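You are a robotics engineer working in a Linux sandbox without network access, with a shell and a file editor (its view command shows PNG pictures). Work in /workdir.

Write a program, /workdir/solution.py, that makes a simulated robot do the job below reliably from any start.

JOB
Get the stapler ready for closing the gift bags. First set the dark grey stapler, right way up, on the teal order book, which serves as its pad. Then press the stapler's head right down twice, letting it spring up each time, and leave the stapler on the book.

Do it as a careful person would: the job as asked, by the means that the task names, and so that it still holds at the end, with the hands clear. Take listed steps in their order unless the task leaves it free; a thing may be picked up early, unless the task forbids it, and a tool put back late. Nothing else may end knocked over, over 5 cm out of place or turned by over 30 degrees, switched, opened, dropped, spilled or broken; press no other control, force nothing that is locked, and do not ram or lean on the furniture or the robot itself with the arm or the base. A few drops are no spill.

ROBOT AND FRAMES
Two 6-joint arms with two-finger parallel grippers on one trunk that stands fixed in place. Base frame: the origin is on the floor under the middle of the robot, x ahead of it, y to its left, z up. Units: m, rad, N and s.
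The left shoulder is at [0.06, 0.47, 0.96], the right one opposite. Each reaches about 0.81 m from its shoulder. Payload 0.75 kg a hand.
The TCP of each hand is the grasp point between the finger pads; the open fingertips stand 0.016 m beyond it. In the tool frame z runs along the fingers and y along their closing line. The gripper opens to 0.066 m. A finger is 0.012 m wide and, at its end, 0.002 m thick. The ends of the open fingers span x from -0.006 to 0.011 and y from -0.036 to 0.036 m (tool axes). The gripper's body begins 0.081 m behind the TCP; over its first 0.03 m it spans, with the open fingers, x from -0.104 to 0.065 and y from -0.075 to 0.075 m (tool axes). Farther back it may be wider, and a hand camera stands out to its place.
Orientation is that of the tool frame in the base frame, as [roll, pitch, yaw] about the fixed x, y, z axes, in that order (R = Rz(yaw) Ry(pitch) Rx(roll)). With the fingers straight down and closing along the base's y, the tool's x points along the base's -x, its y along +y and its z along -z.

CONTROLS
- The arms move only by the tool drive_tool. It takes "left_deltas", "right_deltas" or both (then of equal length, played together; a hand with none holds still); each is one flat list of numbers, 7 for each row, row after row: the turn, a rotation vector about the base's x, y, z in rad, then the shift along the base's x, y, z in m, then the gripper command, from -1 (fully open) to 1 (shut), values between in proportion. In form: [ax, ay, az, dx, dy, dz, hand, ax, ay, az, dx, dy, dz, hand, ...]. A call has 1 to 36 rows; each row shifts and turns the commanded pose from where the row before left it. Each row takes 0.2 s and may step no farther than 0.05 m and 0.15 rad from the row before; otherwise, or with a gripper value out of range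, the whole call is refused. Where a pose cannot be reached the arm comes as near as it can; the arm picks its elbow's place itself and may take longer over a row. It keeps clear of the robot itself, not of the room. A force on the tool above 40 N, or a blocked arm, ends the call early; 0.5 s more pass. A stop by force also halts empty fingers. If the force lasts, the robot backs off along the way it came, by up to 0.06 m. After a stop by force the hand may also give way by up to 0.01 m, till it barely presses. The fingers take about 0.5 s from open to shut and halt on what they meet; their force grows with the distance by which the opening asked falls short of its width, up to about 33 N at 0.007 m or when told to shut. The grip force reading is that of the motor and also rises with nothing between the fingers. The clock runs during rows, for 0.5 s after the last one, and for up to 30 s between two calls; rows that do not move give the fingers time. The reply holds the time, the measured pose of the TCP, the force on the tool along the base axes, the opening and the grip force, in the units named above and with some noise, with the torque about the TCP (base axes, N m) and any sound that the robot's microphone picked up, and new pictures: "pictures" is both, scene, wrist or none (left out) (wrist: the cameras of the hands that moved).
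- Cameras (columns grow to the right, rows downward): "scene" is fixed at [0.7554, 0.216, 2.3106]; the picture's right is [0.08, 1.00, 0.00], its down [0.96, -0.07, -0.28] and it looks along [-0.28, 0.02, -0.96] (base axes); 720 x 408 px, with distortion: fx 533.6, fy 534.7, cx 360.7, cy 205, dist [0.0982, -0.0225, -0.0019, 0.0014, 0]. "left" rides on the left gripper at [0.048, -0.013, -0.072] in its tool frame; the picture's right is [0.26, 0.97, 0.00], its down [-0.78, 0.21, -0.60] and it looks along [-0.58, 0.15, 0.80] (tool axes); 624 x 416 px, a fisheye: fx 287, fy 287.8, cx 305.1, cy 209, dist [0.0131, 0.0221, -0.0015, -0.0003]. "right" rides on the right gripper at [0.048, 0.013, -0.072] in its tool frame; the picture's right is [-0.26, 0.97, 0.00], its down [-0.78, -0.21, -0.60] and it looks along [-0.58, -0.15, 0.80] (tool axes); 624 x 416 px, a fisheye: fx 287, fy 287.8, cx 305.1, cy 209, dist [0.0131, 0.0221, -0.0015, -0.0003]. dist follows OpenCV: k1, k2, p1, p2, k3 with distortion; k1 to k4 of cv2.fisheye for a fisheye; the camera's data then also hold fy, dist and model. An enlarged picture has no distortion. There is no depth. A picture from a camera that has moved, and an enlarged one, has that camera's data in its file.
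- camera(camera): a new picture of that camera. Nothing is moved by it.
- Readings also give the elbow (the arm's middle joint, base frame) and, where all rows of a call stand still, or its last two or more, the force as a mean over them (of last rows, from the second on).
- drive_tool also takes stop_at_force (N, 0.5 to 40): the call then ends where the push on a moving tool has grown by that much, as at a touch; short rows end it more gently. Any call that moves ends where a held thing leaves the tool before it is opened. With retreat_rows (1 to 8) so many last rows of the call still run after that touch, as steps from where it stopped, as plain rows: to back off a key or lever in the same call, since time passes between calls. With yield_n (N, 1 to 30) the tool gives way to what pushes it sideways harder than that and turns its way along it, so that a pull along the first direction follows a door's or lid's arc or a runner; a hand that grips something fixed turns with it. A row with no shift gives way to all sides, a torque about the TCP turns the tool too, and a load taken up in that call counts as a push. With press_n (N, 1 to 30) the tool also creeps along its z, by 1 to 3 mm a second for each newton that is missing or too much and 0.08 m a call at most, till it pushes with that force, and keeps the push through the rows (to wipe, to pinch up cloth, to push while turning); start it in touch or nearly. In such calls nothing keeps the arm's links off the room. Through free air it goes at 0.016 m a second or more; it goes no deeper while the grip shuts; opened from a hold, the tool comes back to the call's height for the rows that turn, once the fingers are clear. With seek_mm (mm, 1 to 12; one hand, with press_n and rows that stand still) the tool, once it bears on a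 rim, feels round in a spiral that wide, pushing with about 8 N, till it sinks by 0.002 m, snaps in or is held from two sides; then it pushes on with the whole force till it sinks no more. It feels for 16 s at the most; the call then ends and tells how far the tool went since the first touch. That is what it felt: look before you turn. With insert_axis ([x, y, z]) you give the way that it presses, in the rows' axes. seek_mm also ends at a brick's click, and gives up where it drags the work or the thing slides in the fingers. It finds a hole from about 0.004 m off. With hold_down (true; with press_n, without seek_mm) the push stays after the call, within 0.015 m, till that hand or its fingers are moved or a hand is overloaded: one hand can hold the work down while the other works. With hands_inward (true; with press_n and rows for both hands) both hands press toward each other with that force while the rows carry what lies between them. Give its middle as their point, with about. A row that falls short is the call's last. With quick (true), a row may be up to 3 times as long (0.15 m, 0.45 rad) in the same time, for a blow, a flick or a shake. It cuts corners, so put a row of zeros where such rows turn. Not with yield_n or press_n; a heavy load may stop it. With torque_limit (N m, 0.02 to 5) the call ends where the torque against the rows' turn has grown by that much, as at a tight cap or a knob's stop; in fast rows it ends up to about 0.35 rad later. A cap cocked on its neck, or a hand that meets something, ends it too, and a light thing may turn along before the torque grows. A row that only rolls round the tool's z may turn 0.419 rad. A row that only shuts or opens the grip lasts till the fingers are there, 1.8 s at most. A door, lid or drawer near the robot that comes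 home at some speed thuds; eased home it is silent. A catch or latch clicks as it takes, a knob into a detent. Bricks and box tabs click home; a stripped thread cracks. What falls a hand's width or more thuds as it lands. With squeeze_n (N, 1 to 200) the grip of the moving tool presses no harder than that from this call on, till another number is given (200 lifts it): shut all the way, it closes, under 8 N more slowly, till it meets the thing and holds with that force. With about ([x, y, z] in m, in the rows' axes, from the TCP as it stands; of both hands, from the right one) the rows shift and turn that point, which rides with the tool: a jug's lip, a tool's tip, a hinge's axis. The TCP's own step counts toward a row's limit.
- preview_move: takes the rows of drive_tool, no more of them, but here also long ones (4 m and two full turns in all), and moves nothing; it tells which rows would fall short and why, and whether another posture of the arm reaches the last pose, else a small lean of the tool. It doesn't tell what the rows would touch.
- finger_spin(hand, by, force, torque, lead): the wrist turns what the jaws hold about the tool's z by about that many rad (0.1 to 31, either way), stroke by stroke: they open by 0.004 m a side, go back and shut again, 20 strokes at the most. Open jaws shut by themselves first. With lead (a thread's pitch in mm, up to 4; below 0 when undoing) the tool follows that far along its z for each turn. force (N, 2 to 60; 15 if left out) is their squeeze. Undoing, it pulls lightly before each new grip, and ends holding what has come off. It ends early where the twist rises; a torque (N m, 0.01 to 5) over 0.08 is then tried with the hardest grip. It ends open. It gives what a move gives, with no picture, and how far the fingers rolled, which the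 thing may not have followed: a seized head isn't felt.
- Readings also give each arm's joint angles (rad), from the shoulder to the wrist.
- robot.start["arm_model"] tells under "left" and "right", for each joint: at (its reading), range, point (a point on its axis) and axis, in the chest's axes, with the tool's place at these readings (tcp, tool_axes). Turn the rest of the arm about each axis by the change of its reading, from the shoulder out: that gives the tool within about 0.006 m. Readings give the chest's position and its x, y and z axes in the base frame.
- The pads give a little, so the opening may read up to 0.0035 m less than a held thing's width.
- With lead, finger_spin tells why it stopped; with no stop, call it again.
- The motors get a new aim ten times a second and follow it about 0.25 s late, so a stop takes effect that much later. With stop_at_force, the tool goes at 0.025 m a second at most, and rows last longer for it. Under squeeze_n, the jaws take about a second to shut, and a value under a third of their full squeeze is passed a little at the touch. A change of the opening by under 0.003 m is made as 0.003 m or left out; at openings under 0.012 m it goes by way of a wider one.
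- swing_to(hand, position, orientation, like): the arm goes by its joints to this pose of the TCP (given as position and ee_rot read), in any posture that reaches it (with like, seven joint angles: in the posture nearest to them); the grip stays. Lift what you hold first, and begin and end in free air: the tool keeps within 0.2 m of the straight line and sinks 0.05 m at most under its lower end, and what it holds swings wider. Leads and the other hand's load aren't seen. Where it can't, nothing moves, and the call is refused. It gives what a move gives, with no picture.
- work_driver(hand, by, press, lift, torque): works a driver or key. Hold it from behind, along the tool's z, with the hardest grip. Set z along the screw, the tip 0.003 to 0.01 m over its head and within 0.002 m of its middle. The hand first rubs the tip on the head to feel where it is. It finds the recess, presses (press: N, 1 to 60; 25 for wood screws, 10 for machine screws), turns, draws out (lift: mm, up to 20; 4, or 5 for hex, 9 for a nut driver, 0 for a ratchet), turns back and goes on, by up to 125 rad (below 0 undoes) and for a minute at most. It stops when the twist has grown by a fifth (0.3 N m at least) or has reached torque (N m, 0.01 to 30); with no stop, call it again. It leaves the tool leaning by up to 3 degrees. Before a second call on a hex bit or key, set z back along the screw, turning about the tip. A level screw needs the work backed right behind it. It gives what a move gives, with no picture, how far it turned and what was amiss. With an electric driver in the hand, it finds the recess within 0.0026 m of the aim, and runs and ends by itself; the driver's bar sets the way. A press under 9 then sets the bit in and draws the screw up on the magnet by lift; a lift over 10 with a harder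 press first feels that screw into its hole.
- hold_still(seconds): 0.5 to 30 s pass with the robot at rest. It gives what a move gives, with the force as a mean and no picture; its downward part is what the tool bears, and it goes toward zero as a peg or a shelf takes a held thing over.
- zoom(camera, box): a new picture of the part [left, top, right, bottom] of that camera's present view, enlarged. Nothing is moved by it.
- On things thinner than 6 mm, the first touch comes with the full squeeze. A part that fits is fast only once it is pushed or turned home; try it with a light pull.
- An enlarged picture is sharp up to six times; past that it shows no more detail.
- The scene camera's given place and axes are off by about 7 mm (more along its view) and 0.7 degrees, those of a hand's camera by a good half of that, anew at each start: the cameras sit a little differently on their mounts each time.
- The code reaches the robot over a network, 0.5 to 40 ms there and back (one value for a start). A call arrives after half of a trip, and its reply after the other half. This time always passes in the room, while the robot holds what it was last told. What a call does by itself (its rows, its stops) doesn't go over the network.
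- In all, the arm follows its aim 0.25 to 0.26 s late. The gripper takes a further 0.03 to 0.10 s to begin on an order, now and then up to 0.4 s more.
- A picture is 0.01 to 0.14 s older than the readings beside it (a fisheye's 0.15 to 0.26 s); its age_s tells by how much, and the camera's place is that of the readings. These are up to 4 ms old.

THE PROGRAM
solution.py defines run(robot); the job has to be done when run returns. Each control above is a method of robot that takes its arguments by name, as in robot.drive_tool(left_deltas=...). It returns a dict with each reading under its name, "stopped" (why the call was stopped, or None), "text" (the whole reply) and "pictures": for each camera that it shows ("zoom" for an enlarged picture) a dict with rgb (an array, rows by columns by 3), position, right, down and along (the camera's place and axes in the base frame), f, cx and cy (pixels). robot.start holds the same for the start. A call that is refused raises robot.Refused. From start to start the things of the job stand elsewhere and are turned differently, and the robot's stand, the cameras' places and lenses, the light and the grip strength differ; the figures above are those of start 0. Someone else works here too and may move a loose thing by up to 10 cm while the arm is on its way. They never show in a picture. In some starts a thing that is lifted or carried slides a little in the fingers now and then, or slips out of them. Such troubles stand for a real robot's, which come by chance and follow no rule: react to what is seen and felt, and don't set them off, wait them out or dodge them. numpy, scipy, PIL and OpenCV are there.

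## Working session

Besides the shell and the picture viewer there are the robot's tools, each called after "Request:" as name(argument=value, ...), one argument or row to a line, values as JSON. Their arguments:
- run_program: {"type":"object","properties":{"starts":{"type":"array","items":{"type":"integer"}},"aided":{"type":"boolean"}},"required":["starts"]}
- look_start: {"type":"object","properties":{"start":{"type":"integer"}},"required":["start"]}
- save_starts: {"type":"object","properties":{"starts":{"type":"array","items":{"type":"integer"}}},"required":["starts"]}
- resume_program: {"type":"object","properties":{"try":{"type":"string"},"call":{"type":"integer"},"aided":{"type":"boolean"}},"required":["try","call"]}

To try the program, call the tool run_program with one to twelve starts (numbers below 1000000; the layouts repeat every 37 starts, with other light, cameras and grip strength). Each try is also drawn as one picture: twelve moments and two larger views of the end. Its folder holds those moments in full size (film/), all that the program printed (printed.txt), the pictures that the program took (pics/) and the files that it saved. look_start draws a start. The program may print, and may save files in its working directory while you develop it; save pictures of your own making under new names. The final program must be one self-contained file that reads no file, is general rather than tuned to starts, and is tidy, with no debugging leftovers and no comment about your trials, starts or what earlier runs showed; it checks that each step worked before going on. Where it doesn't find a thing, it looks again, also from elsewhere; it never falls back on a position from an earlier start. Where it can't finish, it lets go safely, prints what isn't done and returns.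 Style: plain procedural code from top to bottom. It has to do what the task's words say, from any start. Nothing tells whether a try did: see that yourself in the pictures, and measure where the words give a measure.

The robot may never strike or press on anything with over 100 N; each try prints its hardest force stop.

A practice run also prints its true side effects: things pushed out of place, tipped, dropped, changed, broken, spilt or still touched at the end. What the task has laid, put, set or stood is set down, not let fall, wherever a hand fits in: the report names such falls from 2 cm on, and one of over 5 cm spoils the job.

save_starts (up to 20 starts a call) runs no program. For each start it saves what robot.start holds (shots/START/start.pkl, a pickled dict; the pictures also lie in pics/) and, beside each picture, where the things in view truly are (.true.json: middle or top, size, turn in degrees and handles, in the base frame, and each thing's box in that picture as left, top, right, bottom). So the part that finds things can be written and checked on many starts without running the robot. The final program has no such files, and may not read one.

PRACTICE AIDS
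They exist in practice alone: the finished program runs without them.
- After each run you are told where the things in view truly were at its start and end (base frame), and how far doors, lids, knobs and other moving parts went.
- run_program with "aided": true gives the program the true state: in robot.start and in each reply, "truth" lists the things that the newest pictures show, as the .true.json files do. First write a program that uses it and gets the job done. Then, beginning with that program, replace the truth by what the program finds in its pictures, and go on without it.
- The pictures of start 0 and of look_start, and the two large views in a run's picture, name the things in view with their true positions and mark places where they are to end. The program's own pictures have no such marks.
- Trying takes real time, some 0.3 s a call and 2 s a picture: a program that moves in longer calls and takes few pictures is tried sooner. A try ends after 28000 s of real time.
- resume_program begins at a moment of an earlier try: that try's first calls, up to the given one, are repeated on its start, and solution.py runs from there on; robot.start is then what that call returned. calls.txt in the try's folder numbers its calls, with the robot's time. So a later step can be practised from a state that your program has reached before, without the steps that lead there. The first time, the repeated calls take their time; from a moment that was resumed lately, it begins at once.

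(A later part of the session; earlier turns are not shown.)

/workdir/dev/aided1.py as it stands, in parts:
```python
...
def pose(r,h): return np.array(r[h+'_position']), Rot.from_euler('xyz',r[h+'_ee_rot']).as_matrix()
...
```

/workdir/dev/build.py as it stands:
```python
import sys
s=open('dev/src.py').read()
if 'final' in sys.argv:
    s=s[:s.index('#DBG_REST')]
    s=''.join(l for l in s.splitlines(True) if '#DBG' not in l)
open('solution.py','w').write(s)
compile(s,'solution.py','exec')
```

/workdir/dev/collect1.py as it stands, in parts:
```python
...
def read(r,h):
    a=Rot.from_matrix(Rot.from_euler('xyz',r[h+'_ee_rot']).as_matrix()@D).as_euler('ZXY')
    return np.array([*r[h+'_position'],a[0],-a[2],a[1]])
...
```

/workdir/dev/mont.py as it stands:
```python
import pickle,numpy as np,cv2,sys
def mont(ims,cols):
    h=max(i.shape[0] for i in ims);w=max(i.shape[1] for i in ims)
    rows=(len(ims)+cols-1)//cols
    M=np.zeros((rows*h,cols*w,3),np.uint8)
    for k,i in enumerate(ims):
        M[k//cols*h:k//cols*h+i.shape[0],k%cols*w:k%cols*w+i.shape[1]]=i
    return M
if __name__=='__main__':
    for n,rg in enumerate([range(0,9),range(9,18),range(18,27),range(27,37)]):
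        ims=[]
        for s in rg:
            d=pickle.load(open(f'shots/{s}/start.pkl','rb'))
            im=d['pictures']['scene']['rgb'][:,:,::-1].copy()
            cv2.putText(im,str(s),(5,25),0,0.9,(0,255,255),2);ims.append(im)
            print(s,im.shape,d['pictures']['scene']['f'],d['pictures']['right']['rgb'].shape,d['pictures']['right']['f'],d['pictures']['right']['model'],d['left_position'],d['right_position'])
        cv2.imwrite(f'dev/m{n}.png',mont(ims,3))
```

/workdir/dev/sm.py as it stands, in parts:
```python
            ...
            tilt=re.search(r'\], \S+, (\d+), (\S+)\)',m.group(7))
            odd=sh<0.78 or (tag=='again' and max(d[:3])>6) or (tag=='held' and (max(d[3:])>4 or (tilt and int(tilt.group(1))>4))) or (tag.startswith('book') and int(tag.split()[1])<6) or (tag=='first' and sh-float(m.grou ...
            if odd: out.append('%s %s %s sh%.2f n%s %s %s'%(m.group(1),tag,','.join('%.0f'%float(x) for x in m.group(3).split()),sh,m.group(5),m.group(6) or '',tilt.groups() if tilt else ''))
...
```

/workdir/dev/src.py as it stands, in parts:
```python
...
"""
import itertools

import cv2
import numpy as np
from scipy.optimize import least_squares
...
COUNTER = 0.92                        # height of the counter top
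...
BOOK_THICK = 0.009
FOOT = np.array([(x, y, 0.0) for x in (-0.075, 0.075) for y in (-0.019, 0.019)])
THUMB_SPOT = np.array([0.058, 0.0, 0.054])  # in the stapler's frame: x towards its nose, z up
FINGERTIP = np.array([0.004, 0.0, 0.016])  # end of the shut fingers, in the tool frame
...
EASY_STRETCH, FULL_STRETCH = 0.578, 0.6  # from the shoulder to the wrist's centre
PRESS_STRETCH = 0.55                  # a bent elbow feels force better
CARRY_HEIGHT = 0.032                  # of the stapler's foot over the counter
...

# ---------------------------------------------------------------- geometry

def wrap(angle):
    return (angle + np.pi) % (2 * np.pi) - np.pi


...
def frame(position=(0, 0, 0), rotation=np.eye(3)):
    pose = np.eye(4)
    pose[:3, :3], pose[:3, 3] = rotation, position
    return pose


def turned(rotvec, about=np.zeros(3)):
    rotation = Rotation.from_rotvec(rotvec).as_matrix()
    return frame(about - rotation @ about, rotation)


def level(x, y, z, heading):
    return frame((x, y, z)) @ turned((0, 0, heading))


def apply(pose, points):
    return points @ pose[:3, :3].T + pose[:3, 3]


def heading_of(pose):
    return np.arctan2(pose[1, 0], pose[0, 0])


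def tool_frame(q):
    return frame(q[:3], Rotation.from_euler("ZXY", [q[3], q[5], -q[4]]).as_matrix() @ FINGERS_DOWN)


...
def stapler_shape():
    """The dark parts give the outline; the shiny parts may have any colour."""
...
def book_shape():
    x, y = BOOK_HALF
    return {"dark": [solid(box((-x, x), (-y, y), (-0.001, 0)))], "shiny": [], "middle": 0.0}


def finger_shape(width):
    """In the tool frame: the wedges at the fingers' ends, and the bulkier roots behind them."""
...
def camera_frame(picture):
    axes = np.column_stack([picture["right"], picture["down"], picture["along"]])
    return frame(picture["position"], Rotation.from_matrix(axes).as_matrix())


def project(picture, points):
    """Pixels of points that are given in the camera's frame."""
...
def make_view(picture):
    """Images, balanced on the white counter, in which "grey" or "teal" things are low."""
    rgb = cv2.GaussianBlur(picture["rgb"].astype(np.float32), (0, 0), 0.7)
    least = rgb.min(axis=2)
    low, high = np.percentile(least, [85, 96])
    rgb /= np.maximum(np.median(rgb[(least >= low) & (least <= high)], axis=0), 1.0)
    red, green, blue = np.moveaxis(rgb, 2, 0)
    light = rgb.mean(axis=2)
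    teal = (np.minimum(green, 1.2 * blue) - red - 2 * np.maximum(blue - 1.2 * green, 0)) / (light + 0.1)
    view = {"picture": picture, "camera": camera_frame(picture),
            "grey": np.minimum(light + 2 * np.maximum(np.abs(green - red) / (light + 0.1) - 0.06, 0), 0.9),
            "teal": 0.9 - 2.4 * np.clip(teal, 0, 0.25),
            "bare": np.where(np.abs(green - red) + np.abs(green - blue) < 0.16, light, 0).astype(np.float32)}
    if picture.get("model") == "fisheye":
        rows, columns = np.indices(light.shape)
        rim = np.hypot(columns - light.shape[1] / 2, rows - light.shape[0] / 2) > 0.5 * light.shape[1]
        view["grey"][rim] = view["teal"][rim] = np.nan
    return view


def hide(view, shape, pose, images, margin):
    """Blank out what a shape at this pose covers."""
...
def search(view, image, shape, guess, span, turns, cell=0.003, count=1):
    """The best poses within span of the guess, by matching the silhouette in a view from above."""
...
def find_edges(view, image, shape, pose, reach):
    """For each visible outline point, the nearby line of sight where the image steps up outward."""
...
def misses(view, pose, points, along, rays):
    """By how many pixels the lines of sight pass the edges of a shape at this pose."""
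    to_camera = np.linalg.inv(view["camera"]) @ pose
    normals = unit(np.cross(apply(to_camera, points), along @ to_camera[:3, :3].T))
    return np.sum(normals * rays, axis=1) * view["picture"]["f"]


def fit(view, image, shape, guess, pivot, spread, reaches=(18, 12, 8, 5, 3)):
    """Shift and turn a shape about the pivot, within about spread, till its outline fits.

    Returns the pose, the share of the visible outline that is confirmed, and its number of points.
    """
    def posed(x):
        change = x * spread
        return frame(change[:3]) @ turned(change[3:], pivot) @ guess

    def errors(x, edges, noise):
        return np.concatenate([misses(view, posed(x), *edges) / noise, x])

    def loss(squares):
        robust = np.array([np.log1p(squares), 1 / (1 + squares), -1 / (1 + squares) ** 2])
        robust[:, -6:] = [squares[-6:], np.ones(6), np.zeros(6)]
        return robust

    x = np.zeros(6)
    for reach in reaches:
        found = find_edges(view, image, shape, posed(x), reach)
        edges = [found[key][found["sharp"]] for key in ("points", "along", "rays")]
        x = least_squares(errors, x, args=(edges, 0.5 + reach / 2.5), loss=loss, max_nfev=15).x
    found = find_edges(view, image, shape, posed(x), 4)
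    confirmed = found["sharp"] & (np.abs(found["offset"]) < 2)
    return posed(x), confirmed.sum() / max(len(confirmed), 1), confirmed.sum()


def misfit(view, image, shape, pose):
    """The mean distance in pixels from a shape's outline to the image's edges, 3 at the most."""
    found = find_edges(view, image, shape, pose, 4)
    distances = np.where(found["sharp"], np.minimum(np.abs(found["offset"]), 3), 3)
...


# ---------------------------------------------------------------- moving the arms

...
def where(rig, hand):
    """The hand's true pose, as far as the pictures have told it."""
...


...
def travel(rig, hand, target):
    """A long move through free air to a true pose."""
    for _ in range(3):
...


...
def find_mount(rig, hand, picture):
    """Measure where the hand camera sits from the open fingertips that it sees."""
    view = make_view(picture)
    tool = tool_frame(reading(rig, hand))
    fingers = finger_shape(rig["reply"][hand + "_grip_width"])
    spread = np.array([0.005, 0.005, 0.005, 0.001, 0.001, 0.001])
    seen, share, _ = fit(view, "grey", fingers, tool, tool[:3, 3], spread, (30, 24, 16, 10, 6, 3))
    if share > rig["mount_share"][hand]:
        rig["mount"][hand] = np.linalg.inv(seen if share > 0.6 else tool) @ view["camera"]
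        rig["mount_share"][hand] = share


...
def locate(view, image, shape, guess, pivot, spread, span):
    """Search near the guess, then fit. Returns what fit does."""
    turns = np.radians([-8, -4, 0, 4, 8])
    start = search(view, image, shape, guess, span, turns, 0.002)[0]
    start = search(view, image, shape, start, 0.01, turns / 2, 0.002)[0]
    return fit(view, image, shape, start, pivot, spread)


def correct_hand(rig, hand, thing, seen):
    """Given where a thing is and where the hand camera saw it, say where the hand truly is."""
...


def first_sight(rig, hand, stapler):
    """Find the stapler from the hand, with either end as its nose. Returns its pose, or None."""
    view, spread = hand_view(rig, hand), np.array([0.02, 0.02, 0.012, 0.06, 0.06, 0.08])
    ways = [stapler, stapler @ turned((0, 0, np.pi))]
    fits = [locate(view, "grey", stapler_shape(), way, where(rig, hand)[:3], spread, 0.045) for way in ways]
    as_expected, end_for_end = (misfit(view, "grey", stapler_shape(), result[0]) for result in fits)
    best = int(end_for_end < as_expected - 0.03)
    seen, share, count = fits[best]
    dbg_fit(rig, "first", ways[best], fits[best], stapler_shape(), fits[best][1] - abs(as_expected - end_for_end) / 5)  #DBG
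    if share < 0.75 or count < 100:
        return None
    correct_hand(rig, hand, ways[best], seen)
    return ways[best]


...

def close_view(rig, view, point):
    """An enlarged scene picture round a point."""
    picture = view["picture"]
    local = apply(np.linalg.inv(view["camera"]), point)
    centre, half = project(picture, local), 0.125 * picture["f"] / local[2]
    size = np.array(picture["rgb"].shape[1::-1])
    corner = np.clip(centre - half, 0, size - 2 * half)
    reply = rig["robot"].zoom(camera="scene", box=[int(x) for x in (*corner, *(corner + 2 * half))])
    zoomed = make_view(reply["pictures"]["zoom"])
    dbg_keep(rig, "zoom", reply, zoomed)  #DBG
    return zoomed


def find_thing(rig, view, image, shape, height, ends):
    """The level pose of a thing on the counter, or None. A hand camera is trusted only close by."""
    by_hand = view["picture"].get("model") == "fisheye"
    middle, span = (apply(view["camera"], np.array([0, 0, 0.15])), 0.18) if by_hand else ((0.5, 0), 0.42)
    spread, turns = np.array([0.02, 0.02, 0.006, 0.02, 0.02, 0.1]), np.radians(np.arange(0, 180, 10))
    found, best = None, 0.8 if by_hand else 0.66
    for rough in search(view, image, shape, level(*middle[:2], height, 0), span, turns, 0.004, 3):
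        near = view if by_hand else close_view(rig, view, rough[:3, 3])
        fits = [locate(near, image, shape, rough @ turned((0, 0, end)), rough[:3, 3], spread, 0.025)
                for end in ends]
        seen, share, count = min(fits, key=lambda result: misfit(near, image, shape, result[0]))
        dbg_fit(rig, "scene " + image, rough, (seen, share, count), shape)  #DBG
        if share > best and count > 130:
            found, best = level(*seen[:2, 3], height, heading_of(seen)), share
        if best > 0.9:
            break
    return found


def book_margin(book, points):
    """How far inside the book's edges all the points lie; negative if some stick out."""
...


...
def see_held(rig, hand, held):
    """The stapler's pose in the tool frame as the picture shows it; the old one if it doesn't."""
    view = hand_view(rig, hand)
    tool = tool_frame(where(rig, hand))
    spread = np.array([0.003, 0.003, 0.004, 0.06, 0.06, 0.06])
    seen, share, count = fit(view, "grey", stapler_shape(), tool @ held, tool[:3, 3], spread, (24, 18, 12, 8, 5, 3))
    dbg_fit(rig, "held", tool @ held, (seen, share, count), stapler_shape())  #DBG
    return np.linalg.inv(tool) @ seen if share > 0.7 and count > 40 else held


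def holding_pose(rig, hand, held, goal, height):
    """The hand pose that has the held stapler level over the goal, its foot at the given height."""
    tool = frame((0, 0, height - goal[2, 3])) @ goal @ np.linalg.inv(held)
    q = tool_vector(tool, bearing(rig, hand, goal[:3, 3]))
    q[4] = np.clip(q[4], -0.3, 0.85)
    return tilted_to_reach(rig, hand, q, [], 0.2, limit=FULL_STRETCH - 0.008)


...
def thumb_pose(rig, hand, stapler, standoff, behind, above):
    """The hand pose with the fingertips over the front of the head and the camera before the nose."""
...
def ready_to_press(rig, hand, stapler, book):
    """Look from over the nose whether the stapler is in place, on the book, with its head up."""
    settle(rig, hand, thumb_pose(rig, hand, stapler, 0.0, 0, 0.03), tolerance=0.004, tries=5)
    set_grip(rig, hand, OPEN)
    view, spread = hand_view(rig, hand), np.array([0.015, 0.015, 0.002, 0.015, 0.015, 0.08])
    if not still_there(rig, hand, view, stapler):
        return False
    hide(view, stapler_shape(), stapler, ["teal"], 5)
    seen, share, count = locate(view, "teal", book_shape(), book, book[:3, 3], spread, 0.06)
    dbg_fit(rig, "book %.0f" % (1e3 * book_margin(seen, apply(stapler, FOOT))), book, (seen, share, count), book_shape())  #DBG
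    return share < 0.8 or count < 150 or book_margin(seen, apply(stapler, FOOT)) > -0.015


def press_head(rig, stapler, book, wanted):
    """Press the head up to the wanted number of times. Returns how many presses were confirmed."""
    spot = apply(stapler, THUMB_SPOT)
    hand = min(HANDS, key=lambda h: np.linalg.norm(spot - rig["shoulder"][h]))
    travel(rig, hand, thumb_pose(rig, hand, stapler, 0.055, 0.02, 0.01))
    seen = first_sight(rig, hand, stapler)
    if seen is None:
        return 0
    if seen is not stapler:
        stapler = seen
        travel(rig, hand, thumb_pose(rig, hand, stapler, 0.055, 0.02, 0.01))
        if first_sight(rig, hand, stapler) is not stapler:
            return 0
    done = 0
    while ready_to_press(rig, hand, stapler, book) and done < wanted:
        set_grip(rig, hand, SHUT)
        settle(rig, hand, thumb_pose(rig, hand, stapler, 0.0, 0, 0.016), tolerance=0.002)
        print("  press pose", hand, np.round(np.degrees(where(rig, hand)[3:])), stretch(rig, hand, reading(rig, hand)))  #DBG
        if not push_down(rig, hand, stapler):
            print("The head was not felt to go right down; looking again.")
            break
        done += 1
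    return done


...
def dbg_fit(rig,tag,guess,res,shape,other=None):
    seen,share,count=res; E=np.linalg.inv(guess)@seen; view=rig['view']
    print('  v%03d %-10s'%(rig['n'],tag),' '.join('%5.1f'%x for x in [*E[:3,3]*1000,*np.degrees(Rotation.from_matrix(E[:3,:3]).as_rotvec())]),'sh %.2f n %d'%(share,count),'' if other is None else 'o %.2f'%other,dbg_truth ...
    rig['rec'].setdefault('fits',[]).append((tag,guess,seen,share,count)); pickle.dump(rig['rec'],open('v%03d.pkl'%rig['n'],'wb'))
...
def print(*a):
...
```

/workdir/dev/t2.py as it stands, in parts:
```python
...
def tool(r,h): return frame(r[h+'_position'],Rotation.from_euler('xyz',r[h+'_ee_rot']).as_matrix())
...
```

View /workdir/dev/v.png

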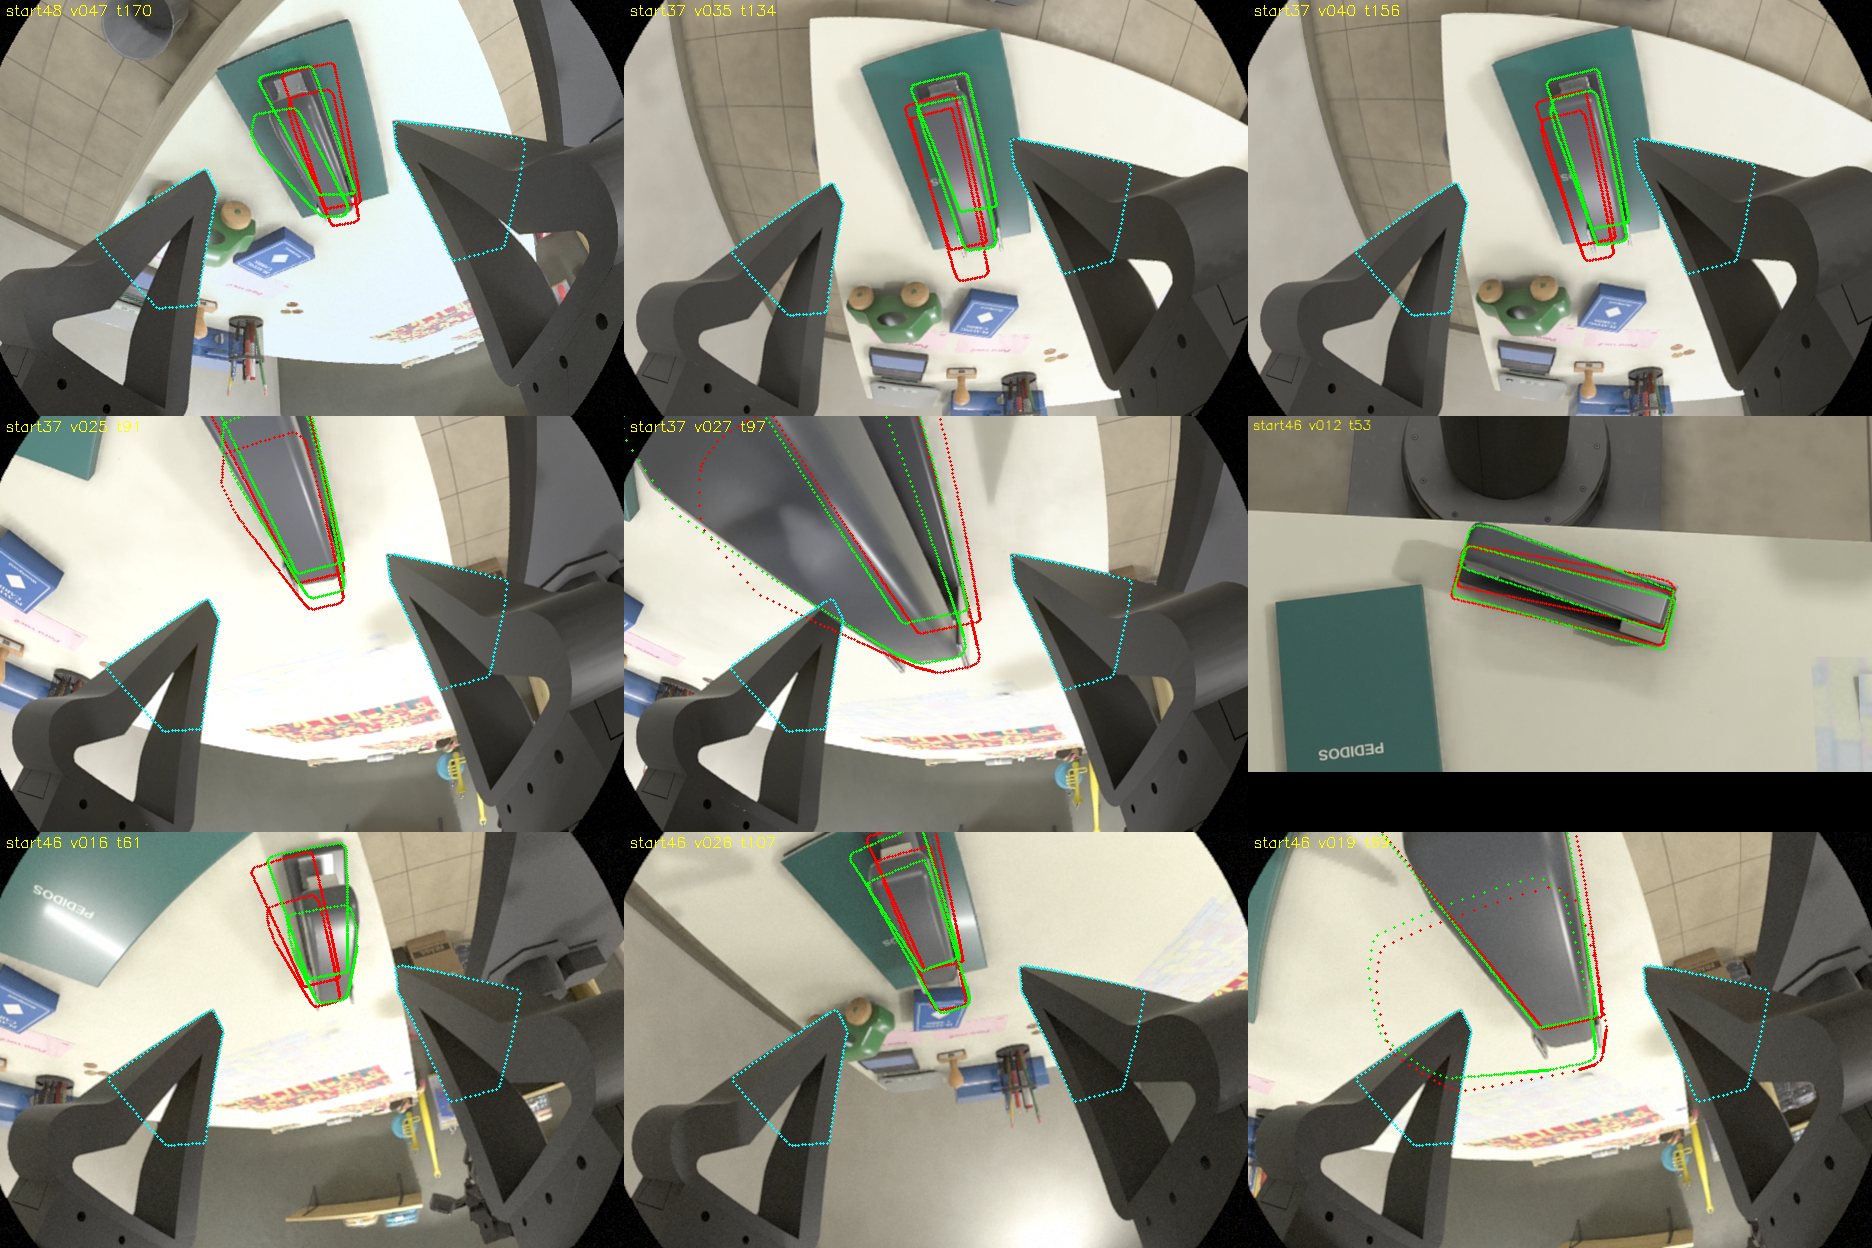

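```bash
cd /workdir && cat > dev/gv.py <<'E'
import sys,pickle,cv2,numpy as np
sys.path.insert(0,'dev')
import src
from mont import mont
ims=[];run=None
for a in sys.argv[1:]:
    if '_' in a: run='runs/'+a; continue
    d=pickle.load(open('%s/v%03d.pkl'%(run,int(a)),'rb')); v=src.make_view(d['picture']); tag,g,s,*_=d['fits'][0]
    c=src.project(d['picture'],src.apply(np.linalg.inv(d['camera']),src.apply(s,np.array([0,0,0.025]))))
    h=125 if d['tag']!='zoom' else int(0.1*d['picture']['f']/1.4)
    H,W=v['grey'].shape; x=int(np.clip(c[0]-h,0,W-2*h)); y=int(np.clip(c[1]-h,0,H-2*h))
    rgb=d['picture']['rgb'][y:y+2*h,x:x+2*h,::-1]; G=cv2.cvtColor((np.nan_to_num(v['grey'][y:y+2*h,x:x+2*h])*280).clip(0,255).astype(np.uint8),cv2.COLOR_GRAY2BGR)
    ims+=[cv2.resize(rgb,(400,400),interpolation=cv2.INTER_CUBIC),cv2.resize(G,(400,400),interpolation=cv2.INTER_CUBIC)]
cv2.imwrite('dev/v.png',mont(ims,4))
E
python3 dev/gv.py 018_start48 47 018_start37 35 25 018_start46 12 16 26
```

```text
(no output)
```

View /workdir/dev/v.png

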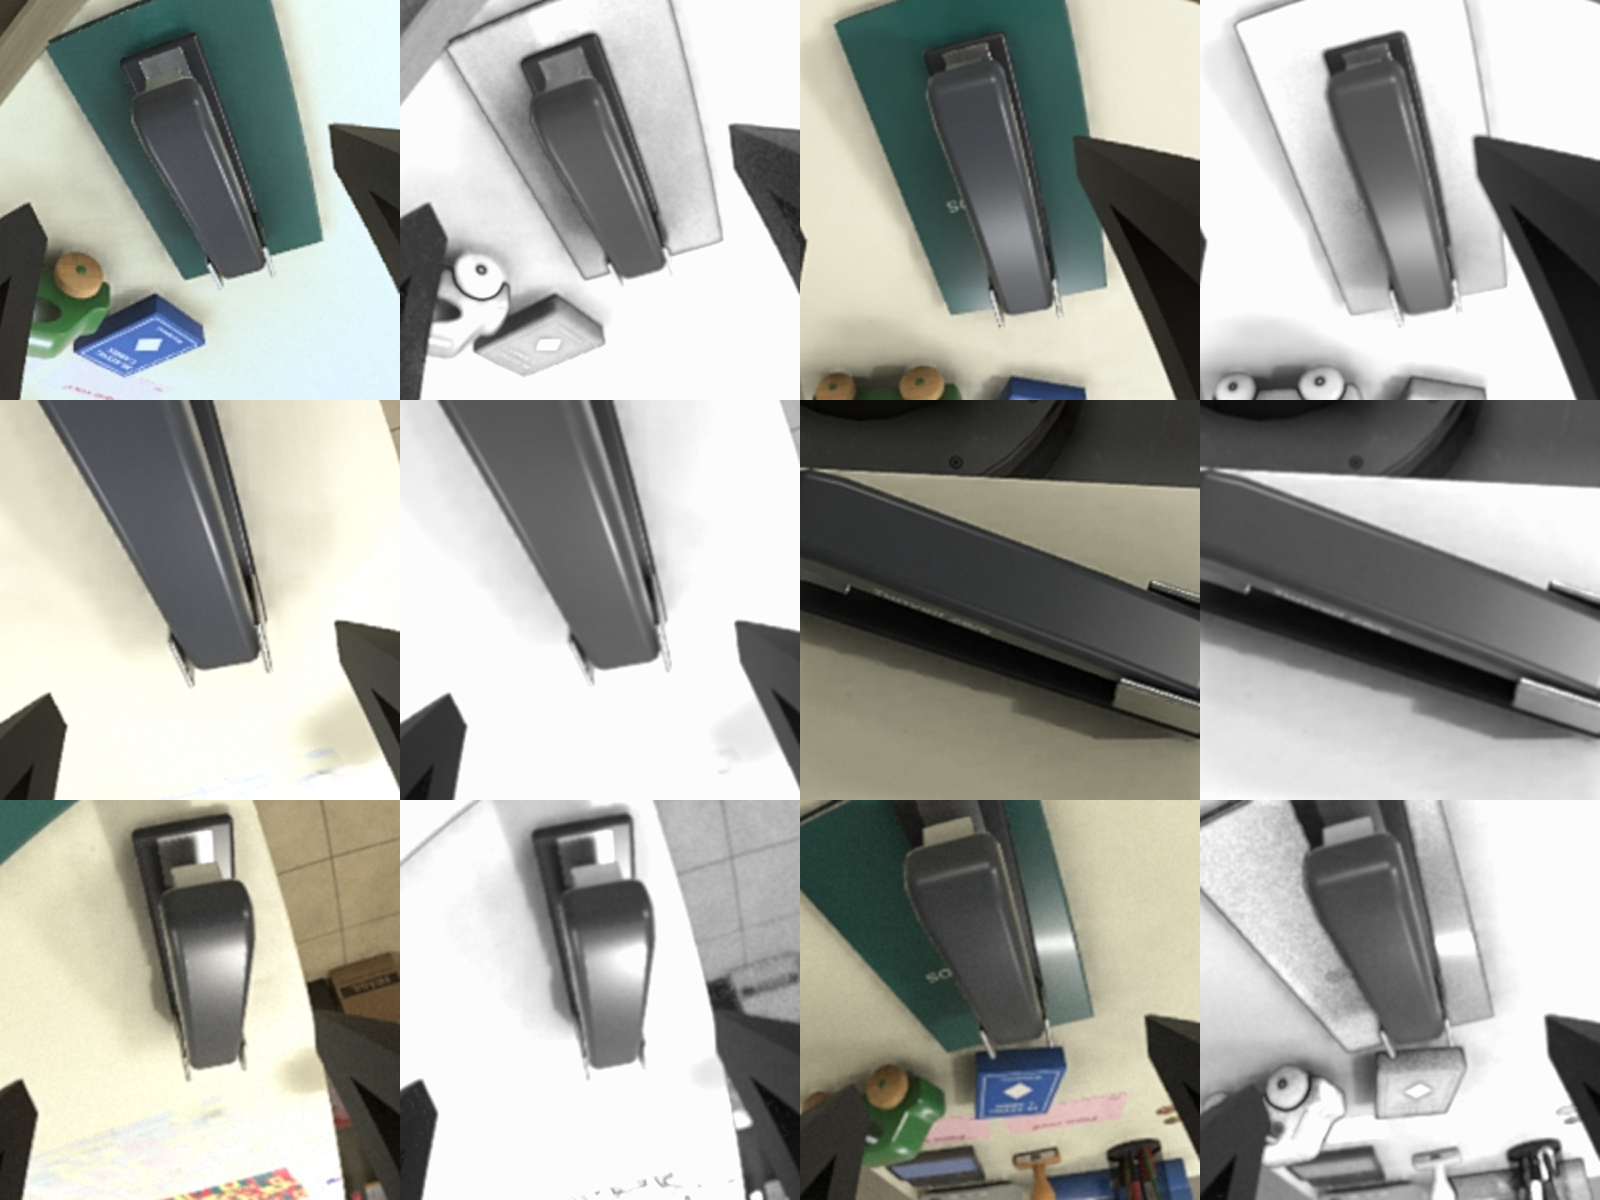

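```bash
cd /workdir && cp dev/src.py dev/src_v4.py && cat > dev/bench0.py <<'E'
# reference poses for all saved views, by heavy multi-start
import os; os.environ['OMP_NUM_THREADS']='1'; os.environ['OPENBLAS_NUM_THREADS']='1'
import sys,glob,pickle,numpy as np,cv2
cv2.setNumThreads(1)
sys.path.insert(0,'dev')
from src_v4 import *
import builtins; print=builtins.print
from multiprocessing import Pool
SP={'first':np.array([0.02,0.02,0.012,0.06,0.06,0.08]),'scene grey':np.array([0.02,0.02,0.006,0.02,0.02,0.1])}
def getview(d,M=None):
    import src_v4; M=M or src_v4
    v=M.make_view(d['picture']); v['camera']=d['camera']
    if 'where' in d: M.hide(v,M.finger_shape(d['reply'][d['tag']+'_grip_width']),M.tool_frame(d['where']),('grey','teal'),4)
    return v
def one(f):
    d=pickle.load(open(f,'rb')); T={t['name']:t for t in d['truth'] or []}
    if 'dark grey stapler' not in T: return None
    S=T['dark grey stapler']
    fs=[x for x in d.get('fits',[]) if x[0]=='first' or (x[0]=='scene grey' and d['tag']=='zoom')]
    if not fs: return None
    tag,g=fs[0][:2]; g=g.copy(); hd=np.radians(S['yaw']-90)
    if np.linalg.norm(g[:2,3]-S['centre'][:2])>0.06: return None
    if tag!='first': g[2,3]=COUNTER+BOOK_THICK/2
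    if abs(wrap(heading_of(g)-hd))>1.6: g=g@turned((0,0,np.pi))
    if abs(wrap(heading_of(g)-hd))>0.35: return None
    v=getview(d); sh=stapler_shape(); piv=d['where'][:3] if tag=='first' else g[:3,3]; sp=SP[tag]
    st=search(v,'grey',sh,g,0.045,np.radians([-8,-4,0,4,8]),0.002)[0]
    rng=np.random.default_rng(0); R=[]
    for i in range(14):
        s0=st if i<2 else frame(rng.normal(size=3)*[0.003,0.003,0.005])@turned(rng.normal(size=3)*0.03,st[:3,3])@st
        seen,share,n=fit(v,'grey',sh,s0,piv,sp,(18,12,8,5,3) if i%2 else (8,6,4,3))
        tilt=np.degrees(np.arccos(min(1,seen[2,2])))
        R.append((misfit(v,'grey',sh,seen)+0.02*tilt,seen,share,n,tilt))
    R.sort(key=lambda r:r[0])
    return dict(f=f,tag=tag,guess=g,pivot=piv,ref=R[0][1],score=R[0][0],share=R[0][2],n=R[0][3],tilt=R[0][4])
if __name__=='__main__':
    old=pickle.load(open('dev/bench.pkl','rb')) if os.path.exists('dev/bench.pkl') else []
    done={r['f'].split('/')[1] for r in old}
    fs=[f for f in sorted(glob.glob('runs/00[8]*/v*.pkl')+glob.glob('runs/0[1-9]*/v*.pkl')) if f.split('/')[1] not in done and not f.startswith('runs/013')]
    with Pool(2) as p: R=old+[r for r in p.map(one,fs,chunksize=8) if r]
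    pickle.dump(R,open('dev/bench.pkl','wb'))
    for tag in SP:
        Q=[r for r in R if r['tag']==tag]; print(tag,len(Q),'tilt pct',np.round(np.percentile([r['tilt'] for r in Q],[50,90,100]),1),'dz',np.round(1e3*np.percentile([r['ref'][2,3]-r['guess'][2,3] for r in Q],[0,10,50,90,100])))
        for r in sorted(Q,key=lambda r:-r['score'])[:8]: print('  ',r['f'][5:-4],'%.2f sh %.2f n %d tilt %.0f'%(r['score'],r['share'],r['n'],r['tilt']))
E
time python3 dev/bench0.py
```

```text
first 135 tilt pct [ 3.1  6.4 14.8] dz [-12.  -9.  -1.   8.  17.]
   018_start46/v026 1.39 sh 0.69 n 113 tilt 5
   018_start37/v036 1.24 sh 0.81 n 186 tilt 15
   014_start40/v009 0.93 sh 0.86 n 183 tilt 4
   008_start6/v012 0.87 sh 0.83 n 149 tilt 7
   018_start37/v024 0.86 sh 0.90 n 166 tilt 7
   008_start6/v004 0.86 sh 0.84 n 163 tilt 6
   018_start48/v051 0.71 sh 0.95 n 219 tilt 5
   012_start58/v024 0.71 sh 0.93 n 134 tilt 6
scene grey 165 tilt pct [0.8 1.7 4.4] dz [-26. -13.   3.  14.  23.]
   011_start9/v014 0.71 sh 0.86 n 196 tilt 0
   018_start56/v029 0.45 sh 0.99 n 166 tilt 1
   018_start56/v022 0.44 sh 0.98 n 179 tilt 2
   018_start37/v022 0.40 sh 0.98 n 207 tilt 0
   015_start41/v012 0.38 sh 1.00 n 195 tilt 1
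   018_start57/v029 0.38 sh 1.00 n 198 tilt 0
   018_start57/v022 0.37 sh 1.00 n 200 tilt 1
   018_start50/v034 0.37 sh 1.00 n 227 tilt 1
real	1m30.980s
user	2m52.716s
sys	0m6.243s
```

```bash
cd /workdir && cat > dev/bench1.py <<'E'
from bench0 import *
import time
B=pickle.load(open('dev/bench.pkl','rb')); sh=stapler_shape(); K=np.array([[0.058,0,0.054],[0,0,0.034]])
def cands(v,g,piv,sp,span):
    turns=np.radians([-8,-4,0,4,8])
    st=search(v,'grey',sh,g,span,turns,0.002)[0]; st=search(v,'grey',sh,st,0.01,turns/2,0.002)[0]
    out={}
    out['long']=fit(v,'grey',sh,st,piv,sp)
    out['short']=fit(v,'grey',sh,st,piv,sp,(8,6,4,3))
    out['tiny']=fit(v,'grey',sh,st,piv,sp,(5,5,4,3))
    lv=fit(v,'grey',sh,st,piv,sp*[1,1,0.3,0.1,0.1,1],(12,8,5))[0]
    out['level']=fit(v,'grey',sh,lv,piv,sp,(6,4,3))
    for dz in (-0.01,0.01):
        s2=search(v,'grey',sh,frame((0,0,dz))@st,0.016,turns/2,0.002)[0]
        out['dz%+d'%(dz*1000)]=fit(v,'grey',sh,s2,piv,sp,(8,6,4,3))
    return {k:(r[0],r[1],r[2],misfit(v,'grey',sh,r[0]),np.degrees(np.arccos(min(1,r[0][2,2])))) for k,r in out.items()}
def one1(r):
    d=pickle.load(open(r['f'],'rb')); res={}
    for gam in (1,0.5):
        v=getview(d)
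        if gam!=1:
            gr=v['grey']; v['grey']=(0.62*(np.maximum(gr,0)/0.62)**gam*1.0).astype(np.float32); v['grey']=(0.62+(v['grey']-0.62)*1.6).astype(np.float32)
        res[gam]=[cands(v,r['guess']@turned((0,0,e)),r['pivot'],SP[r['tag']],0.045 if r['tag']=='first' else 0.025) for e in (0,np.pi)]
    return res
if __name__=='__main__':
    with Pool(2) as p: R=p.map(one1,B,chunksize=4)
    pickle.dump(R,open('dev/bench1.pkl','wb'))
E
cat > dev/bench2.py <<'E'
from bench0 import *
B=pickle.load(open('dev/bench.pkl','rb')); R=pickle.load(open('dev/bench1.pkl','rb')); K=np.array([[0.058,0,0.054],[0,0,0.034]])
for tag in SP:
  for gam in (1,0.5):
    for keys in (['long'],['short'],['tiny'],['level'],['long','short'],['short','level'],['long','short','level'],['short','dz-10','dz+10'],['long','short','dz-10','dz+10'],['long','short','level','dz-10','dz+10']):
        E=[];W=[];low=0;bad=[]
        for b,r in zip(B,R):
            if b['tag']!=tag: continue
            best=[min((c[k] for k in keys),key=lambda x:x[3]+0.02*x[4]) for c in r[gam]]
            e=1e3*np.linalg.norm((apply(best[0][0],K)-apply(b['ref'],K))[:,:3 if tag=='first' else 2],axis=1).max(); E.append(e)
            W.append((best[1][3]+0.02*best[1][4])-(best[0][3]+0.02*best[0][4])); low+=best[0][1]<0.75
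            if e>8: bad.append(b['f'][5:-4].replace('start',''))
        E=np.array(E);W=np.array(W)
        print(tag[:5],gam,'%-30s'%'+'.join(keys),'err>4 %d >8 %d'%((E>4).sum(),(E>8).sum()),'low',low,'nose wrong %d thin %d'%((W<0).sum(),(W<0.08).sum()),bad if len(bad)<4 else '')
E
time python3 dev/bench1.py; python3 dev/bench2.py
```

```text
first 1 long                           err>4 27 >8 20 low 8 nose wrong 8 thin 9 
first 1 short                          err>4 16 >8 7 low 2 nose wrong 1 thin 4 
first 1 tiny                           err>4 24 >8 7 low 2 nose wrong 1 thin 3 
first 1 level                          err>4 20 >8 10 low 2 nose wrong 1 thin 2 
first 1 long+short                     err>4 14 >8 7 low 1 nose wrong 0 thin 2 
first 1 short+level                    err>4 14 >8 6 low 1 nose wrong 0 thin 2 
first 1 long+short+level               err>4 14 >8 8 low 0 nose wrong 0 thin 2 
first 1 short+dz-10+dz+10              err>4 15 >8 10 low 1 nose wrong 1 thin 2 
first 1 long+short+dz-10+dz+10         err>4 14 >8 9 low 1 nose wrong 1 thin 2 
first 1 long+short+level+dz-10+dz+10   err>4 15 >8 10 low 0 nose wrong 0 thin 1 
first 0.5 long                           err>4 20 >8 10 low 3 nose wrong 2 thin 3 
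first 0.5 short                          err>4 17 >8 8 low 1 nose wrong 1 thin 2 
first 0.5 tiny                           err>4 20 >8 11 low 1 nose wrong 1 thin 2 
first 0.5 level                          err>4 20 >8 10 low 1 nose wrong 1 thin 2 
first 0.5 long+short                     err>4 16 >8 8 low 0 nose wrong 0 thin 1 
first 0.5 short+level                    err>4 14 >8 7 low 0 nose wrong 0 thin 2 
first 0.5 long+short+level               err>4 15 >8 8 low 0 nose wrong 0 thin 2 
first 0.5 short+dz-10+dz+10              err>4 18 >8 11 low 0 nose wrong 0 thin 1 
first 0.5 long+short+dz-10+dz+10         err>4 18 >8 11 low 0 nose wrong 0 thin 1 
first 0.5 long+short+level+dz-10+dz+10   err>4 18 >8 11 low 0 nose wrong 0 thin 2 
scene 1 long                           err>4 2 >8 0 low 2 nose wrong 2 thin 8 []
scene 1 short                          err>4 3 >8 1 low 2 nose wrong 3 thin 8 ['018_46/v013']
scene 1 tiny                           err>4 4 >8 2 low 2 nose wrong 3 thin 7 ['016_69/v012', '018_46/v013']
scene 1 level                          err>4 2 >8 1 low 1 nose wrong 1 thin 7 ['018_46/v013']
scene 1 long+short                     err>4 2 >8 0 low 2 nose wrong 2 thin 8 []
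scene 1 short+level                    err>4 2 >8 1 low 1 nose wrong 2 thin 7 ['018_46/v013']
scene 1 long+short+level               err>4 2 >8 0 low 1 nose wrong 1 thin 7 []
scene 1 short+dz-10+dz+10              err>4 3 >8 0 low 2 nose wrong 3 thin 8 []
scene 1 long+short+dz-10+dz+10         err>4 2 >8 0 low 2 nose wrong 3 thin 8 []
scene 1 long+short+level+dz-10+dz+10   err>4 2 >8 0 low 1 nose wrong 2 thin 7 []
scene 0.5 long                           err>4 1 >8 1 low 1 nose wrong 1 thin 6 ['018_46/v013']
scene 0.5 short                          err>4 2 >8 1 low 2 nose wrong 1 thin 7 ['018_46/v013']
scene 0.5 tiny                           err>4 4 >8 2 low 2 nose wrong 2 thin 8 ['018_46/v013', '018_50/v007']
scene 0.5 level                          err>4 1 >8 1 low 1 nose wrong 3 thin 7 ['018_46/v013']
scene 0.5 long+short                     err>4 1 >8 1 low 1 nose wrong 1 thin 6 ['018_46/v013']
scene 0.5 short+level                    err>4 1 >8 1 low 1 nose wrong 3 thin 7 ['018_46/v013']
scene 0.5 long+short+level               err>4 1 >8 1 low 1 nose wrong 2 thin 6 ['018_46/v013']
scene 0.5 short+dz-10+dz+10              err>4 2 >8 0 low 2 nose wrong 2 thin 8 []
scene 0.5 long+short+dz-10+dz+10         err>4 1 >8 1 low 1 nose wrong 1 thin 7 ['018_46/v013']
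scene 0.5 long+short+level+dz-10+dz+10   err>4 1 >8 1 low 1 nose wrong 2 thin 7 ['018_46/v013']
real	8m15.318s
user	14m51.885s
sys	1m23.892s
```

```bash
cd /workdir && python3 - <<'E'
s=open('dev/src.py').read()
old=s[s.index('def fit('):s.index('# ---------------------------------------------------------------- moving the arms')]
new='''def fit(view, image, shape, guess, pivot, spread, widest=18):
    """Shift and turn a shape about the pivot, within about spread, till its outline fits.

    A wide look for edges can be caught by shadows and a narrow one can fall short: both are tried.
    """
    def posed(x):
        change = x * spread
        return frame(change[:3]) @ turned(change[3:], pivot) @ guess

    def errors(x, edges, noise):
        return np.concatenate([misses(view, posed(x), *edges) / noise, x])

    def loss(squares):
        robust = np.array([np.log1p(squares), 1 / (1 + squares), -1 / (1 + squares) ** 2])
        robust[:, -6:] = [squares[-6:], np.ones(6), np.zeros(6)]
        return robust

    results = []
    for reaches in ([r for r in (30, 24, 18, 12, 8, 5, 3) if r <= widest], (8, 6, 4, 3)):
        x = np.zeros(6)
        for reach in reaches:
            found = find_edges(view, image, shape, posed(x), reach)
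            edges = [found[key][found["sharp"]] for key in ("points", "along", "rays")]
            x = least_squares(errors, x, args=(edges, 0.5 + reach / 2.5), loss=loss, max_nfev=15).x
        found = find_edges(view, image, shape, posed(x), 4)
        gaps = np.append(np.where(found["sharp"], np.minimum(np.abs(found["offset"]), 3), 3), 3)
        results.append(Fit(posed(x), np.mean(gaps < 2), np.sum(gaps < 2), gaps.mean() + 0.04 * np.linalg.norm(x)))
    return min(results, key=lambda result: result.misfit)


'''
s=s.replace(old,new)
s=s.replace('''import itertools

''','''import itertools
from collections import namedtuple

''')
s=s.replace('''

# ---------------------------------------------------------------- geometry''','''
# A fitted pose, the share and the number of outline points that edges confirm, and a mean error in pixels.
Fit = namedtuple("Fit", "pose share count misfit")


# ---------------------------------------------------------------- geometry''')
s=s.replace('''    view = {"picture": picture, "camera": camera_frame(picture),
            "grey": np.minimum(light + 2 * np.maximum(np.abs(green - red) / (light + 0.1) - 0.06, 0), 0.9),
''','''    not_grey = light + 2 * np.maximum(np.abs(green - red) / (light + 0.1) - 0.06, 0)
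    view = {"picture": picture, "camera": camera_frame(picture),
            "grey": 1.26 * np.sqrt(np.minimum(not_grey, 0.9)) - 0.37,  # the root weakens shadows' edges
''')
s=s.replace('''    seen, share, _ = fit(view, "grey", fingers, tool, tool[:3, 3], spread, (30, 24, 16, 10, 6, 3))
    if share > rig["mount_share"][hand]:
        rig["mount"][hand] = np.linalg.inv(seen if share > 0.6 else tool) @ view["camera"]
        rig["mount_share"][hand] = share
''','''    seen = fit(view, "grey", fingers, tool, tool[:3, 3], spread, 30)
    if seen.share > rig["mount_share"][hand]:
        rig["mount"][hand] = np.linalg.inv(seen.pose if seen.share > 0.6 else tool) @ view["camera"]
        rig["mount_share"][hand] = seen.share
''')
s=s.replace('"""Search near the guess, then fit. Returns what fit does."""','"""Search within span of the guess, then fit."""')
old=s[s.index('    as_expected, end_for_end ='):s.index('def close_view(')]
new='''    best = int(fits[1].misfit < fits[0].misfit - 0.03)
    dbg_fit(rig, "first", ways[best], fits[best], stapler_shape(), fits[1 - best].misfit - fits[best].misfit)  #DBG
    if fits[best].share < 0.75 or fits[best].count < 100:
        return None
    correct_hand(rig, hand, ways[best], fits[best].pose)
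    return ways[best]


def still_there(rig, hand, view, stapler):
    """Whether the stapler is seen where it is expected; a clear sight refines the hand's pose."""
    spread = np.array([0.004, 0.004, 0.003, 0.015, 0.015, 0.03])
    seen = fit(view, "grey", stapler_shape(), stapler, where(rig, hand)[:3], spread)
    dbg_fit(rig, "again", stapler, seen, stapler_shape())  #DBG
    shift = np.linalg.norm(seen.pose[:3, 3] - stapler[:3, 3])
    # Edges before a dark background go unconfirmed, so less is asked of a fit that stays in place.
    if seen.share < (0.35 if shift < 0.004 else 0.55) or seen.count < 30 or shift > 0.015:
        return False
    if seen.share > 0.7:
        correct_hand(rig, hand, stapler, seen.pose)
    return True


'''
s=s.replace(old,new)
old=s[s.index('        seen, share, count = min(fits'):s.index('        if best > 0.9:')]
new='''        seen = min(fits, key=lambda result: result.misfit)
        dbg_fit(rig, "scene " + image, rough, seen, shape, max(f.misfit for f in fits) - seen.misfit)  #DBG
        if seen.share > best and seen.count > 130:
            found, best = level(*seen.pose[:2, 3], height, heading_of(seen.pose)), seen.share
'''
s=s.replace(old,new)
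old=s[s.index('    seen, share, count = fit(view, "grey", stapler_shape(), tool @ held'):s.index('def holding_pose(')]
new='''    seen = fit(view, "grey", stapler_shape(), tool @ held, tool[:3, 3], spread, 24)
    dbg_fit(rig, "held", tool @ held, seen, stapler_shape())  #DBG
    return np.linalg.inv(tool) @ seen.pose if seen.share > 0.7 and seen.count > 40 else held


'''
s=s.replace(old,new)
old=s[s.index('    seen, share, count = locate(view, "teal"'):s.index('def press_head(')]
new='''    seen = locate(view, "teal", book_shape(), book, book[:3, 3], spread, 0.06)
    dbg_fit(rig, "book %.0f" % (1e3 * book_margin(seen.pose, apply(stapler, FOOT))), book, seen, book_shape())  #DBG
    return seen.share < 0.8 or seen.count < 150 or book_margin(seen.pose, apply(stapler, FOOT)) > -0.015


'''
s=s.replace(old,new)
s=s.replace('seen,share,count=res; E=','seen,share,count=res[:3]; E=')
open('dev/src.py','w').write(s)
s=open('dev/sm.py').read()
s=s.replace("sh-float(m.group(6))<0.03","float(m.group(6))<0.1").replace("odd=sh<0.78 or","odd=sh<0.78 or (tag=='scene grey' and m.group(6) and float(m.group(6))<0.03) or")
open('dev/sm.py','w').write(s)
E
cat > dev/bench3.py <<'E'
from bench0 import *
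import src
B=pickle.load(open('dev/bench.pkl','rb')); sh=stapler_shape(); K=np.array([[0.058,0,0.054],[0,0,0.034]])
def one1(r):
    d=pickle.load(open(r['f'],'rb')); v=getview(d,src)
    return [tuple(src.locate(v,'grey',sh,r['guess']@turned((0,0,e)),r['pivot'],SP[r['tag']],0.045 if r['tag']=='first' else 0.025)) for e in (0,np.pi)]
if __name__=='__main__':
    with Pool(2) as p: R=p.map(one1,B,chunksize=4)
    pickle.dump(R,open('dev/bench3.pkl','wb'))
    for b,(a,w) in zip(B,R):
        E=apply(np.linalg.inv(b['ref']),apply(a[0],K))-K; e=1e3*np.linalg.norm(E[:,:3 if b['tag']=='first' else 2],axis=1).max()
        if e>6 or a[1]<0.8 or w[3]-a[3]<0.05: print(b['f'][5:-4],b['tag'][:5],'err',np.round(1e3*E[0]),'sh %.2f mis %.2f tilt %.0f | wrong %.2f | ref %.2f t%.0f'%(a[1],a[3],np.degrees(np.arccos(min(1,a[0][2,2]))),w[3],b['score'],b['tilt']))
E
time python3 dev/bench3.py
```

```text
008_start1/v004 first err [-16.   0.   7.] sh 0.98 mis 0.61 tilt 4 | wrong 1.20 | ref 0.69 t3
011_start26/v024 first err [ 1. -1. -5.] sh 0.97 mis 0.61 tilt 3 | wrong 0.78 | ref 0.41 t1
011_start26/v033 scene err [ 0.  0. -2.] sh 1.00 mis 0.28 tilt 1 | wrong 0.32 | ref 0.29 t1
012_start52/v024 first err [ 2.  3. -9.] sh 0.99 mis 0.36 tilt 6 | wrong 1.13 | ref 0.35 t4
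012_start66/v015 first err [-8.  0.  2.] sh 0.99 mis 0.27 tilt 3 | wrong 1.27 | ref 0.66 t1
014_start40/v004 first err [10.  0. -2.] sh 0.90 mis 0.83 tilt 7 | wrong 1.73 | ref 0.65 t8
016_start58/v024 first err [-2.  5.  6.] sh 0.93 mis 0.76 tilt 7 | wrong 1.38 | ref 0.64 t7
018_start37/v036 first err [-3.  4. 18.] sh 0.81 mis 1.12 tilt 19 | wrong 1.41 | ref 1.24 t15
018_start46/v013 scene err [32.  1. 10.] sh 0.58 mis 1.49 tilt 1 | wrong 2.19 | ref 0.19 t0
018_start46/v026 first err [ 22.   4. -13.] sh 0.98 mis 0.38 tilt 3 | wrong 1.58 | ref 1.39 t5
018_start48/v047 first err [-4.  2. -3.] sh 0.93 mis 0.68 tilt 5 | wrong 1.44 | ref 0.63 t3
018_start48/v055 first err [-4.  1. -2.] sh 0.95 mis 0.64 tilt 6 | wrong 1.40 | ref 0.63 t3
018_start49/v002 scene err [-0.  0.  0.] sh 0.99 mis 0.28 tilt 0 | wrong 0.25 | ref 0.22 t0
018_start50/v007 scene err [-0. -0. -1.] sh 0.99 mis 0.16 tilt 0 | wrong 0.17 | ref 0.14 t0
018_start50/v009 first err [ 7. -1. -9.] sh 0.92 mis 0.77 tilt 4 | wrong 1.05 | ref 0.61 t3
018_start51/v004 first err [ 6. -0. -2.] sh 0.98 mis 0.30 tilt 3 | wrong 1.30 | ref 0.18 t3
018_start51/v030 first err [-10.   0.   2.] sh 0.99 mis 0.25 tilt 3 | wrong 1.11 | ref 0.59 t2
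018_start55/v024 first err [-2.  3.  6.] sh 0.99 mis 0.51 tilt 5 | wrong 0.57 | ref 0.35 t4
real	1m57.340s
user	3m27.122s
sys	0m21.204s
```

```bash
cd /workdir && awk '$1>=131 && $1<=142' runs/018_start37/moves.txt; python3 - <<'E'
s=open('dev/src.py').read()
s=s.replace("    if fits[best].share < 0.75 or fits[best].count < 100:\n","    if fits[best].misfit > 1.05 or fits[best].count < 100:\n")
old=s[s.index('    travel(rig, hand, thumb_pose(rig, hand, stapler, 0.055, 0.02, 0.01))\n    seen = first_sight'):s.index('    done = 0\n')]
new='''    for lookout in ((0.055, 0.02, 0.01), (0.065, 0.01, 0.015), (0.04, 0.005, 0.025), (0.08, 0.03, 0.01)):
        travel(rig, hand, thumb_pose(rig, hand, stapler, *lookout))
        seen = first_sight(rig, hand, stapler)
        if seen is stapler:
            break
        stapler = stapler if seen is None else seen
    else:
        print("The hand camera does not confirm where the head is; looking again.")
        return 0
'''
s=s.replace(old,new)
s=s.replace('THUMB_SPOT = np.array([0.058,','THUMB_SPOT = np.array([0.061,').replace('PRESS_STRETCH = 0.55 ','PRESS_STRETCH = 0.50 ')
open('dev/src.py','w').write(s)
E
python3 dev/build.py
```

```text
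133.2 right cmd [ 0.356 -0.142  1.064  0.394  0.     0.   ] err [-1.4 -4.9  3.6 -0.3 -0.2  0.9] F [-11.0, -12.5, -10.3] w 0.0655 str 0.534
137.7 right cmd [ 0.489 -0.091  1.08   3.172 -0.65  -0.042] err [ -87.8  -35.1  -10.4 -103.4   25.4    2.3] F [9.5, 11.3, 7.2] w 0.0655 str 0.602
```

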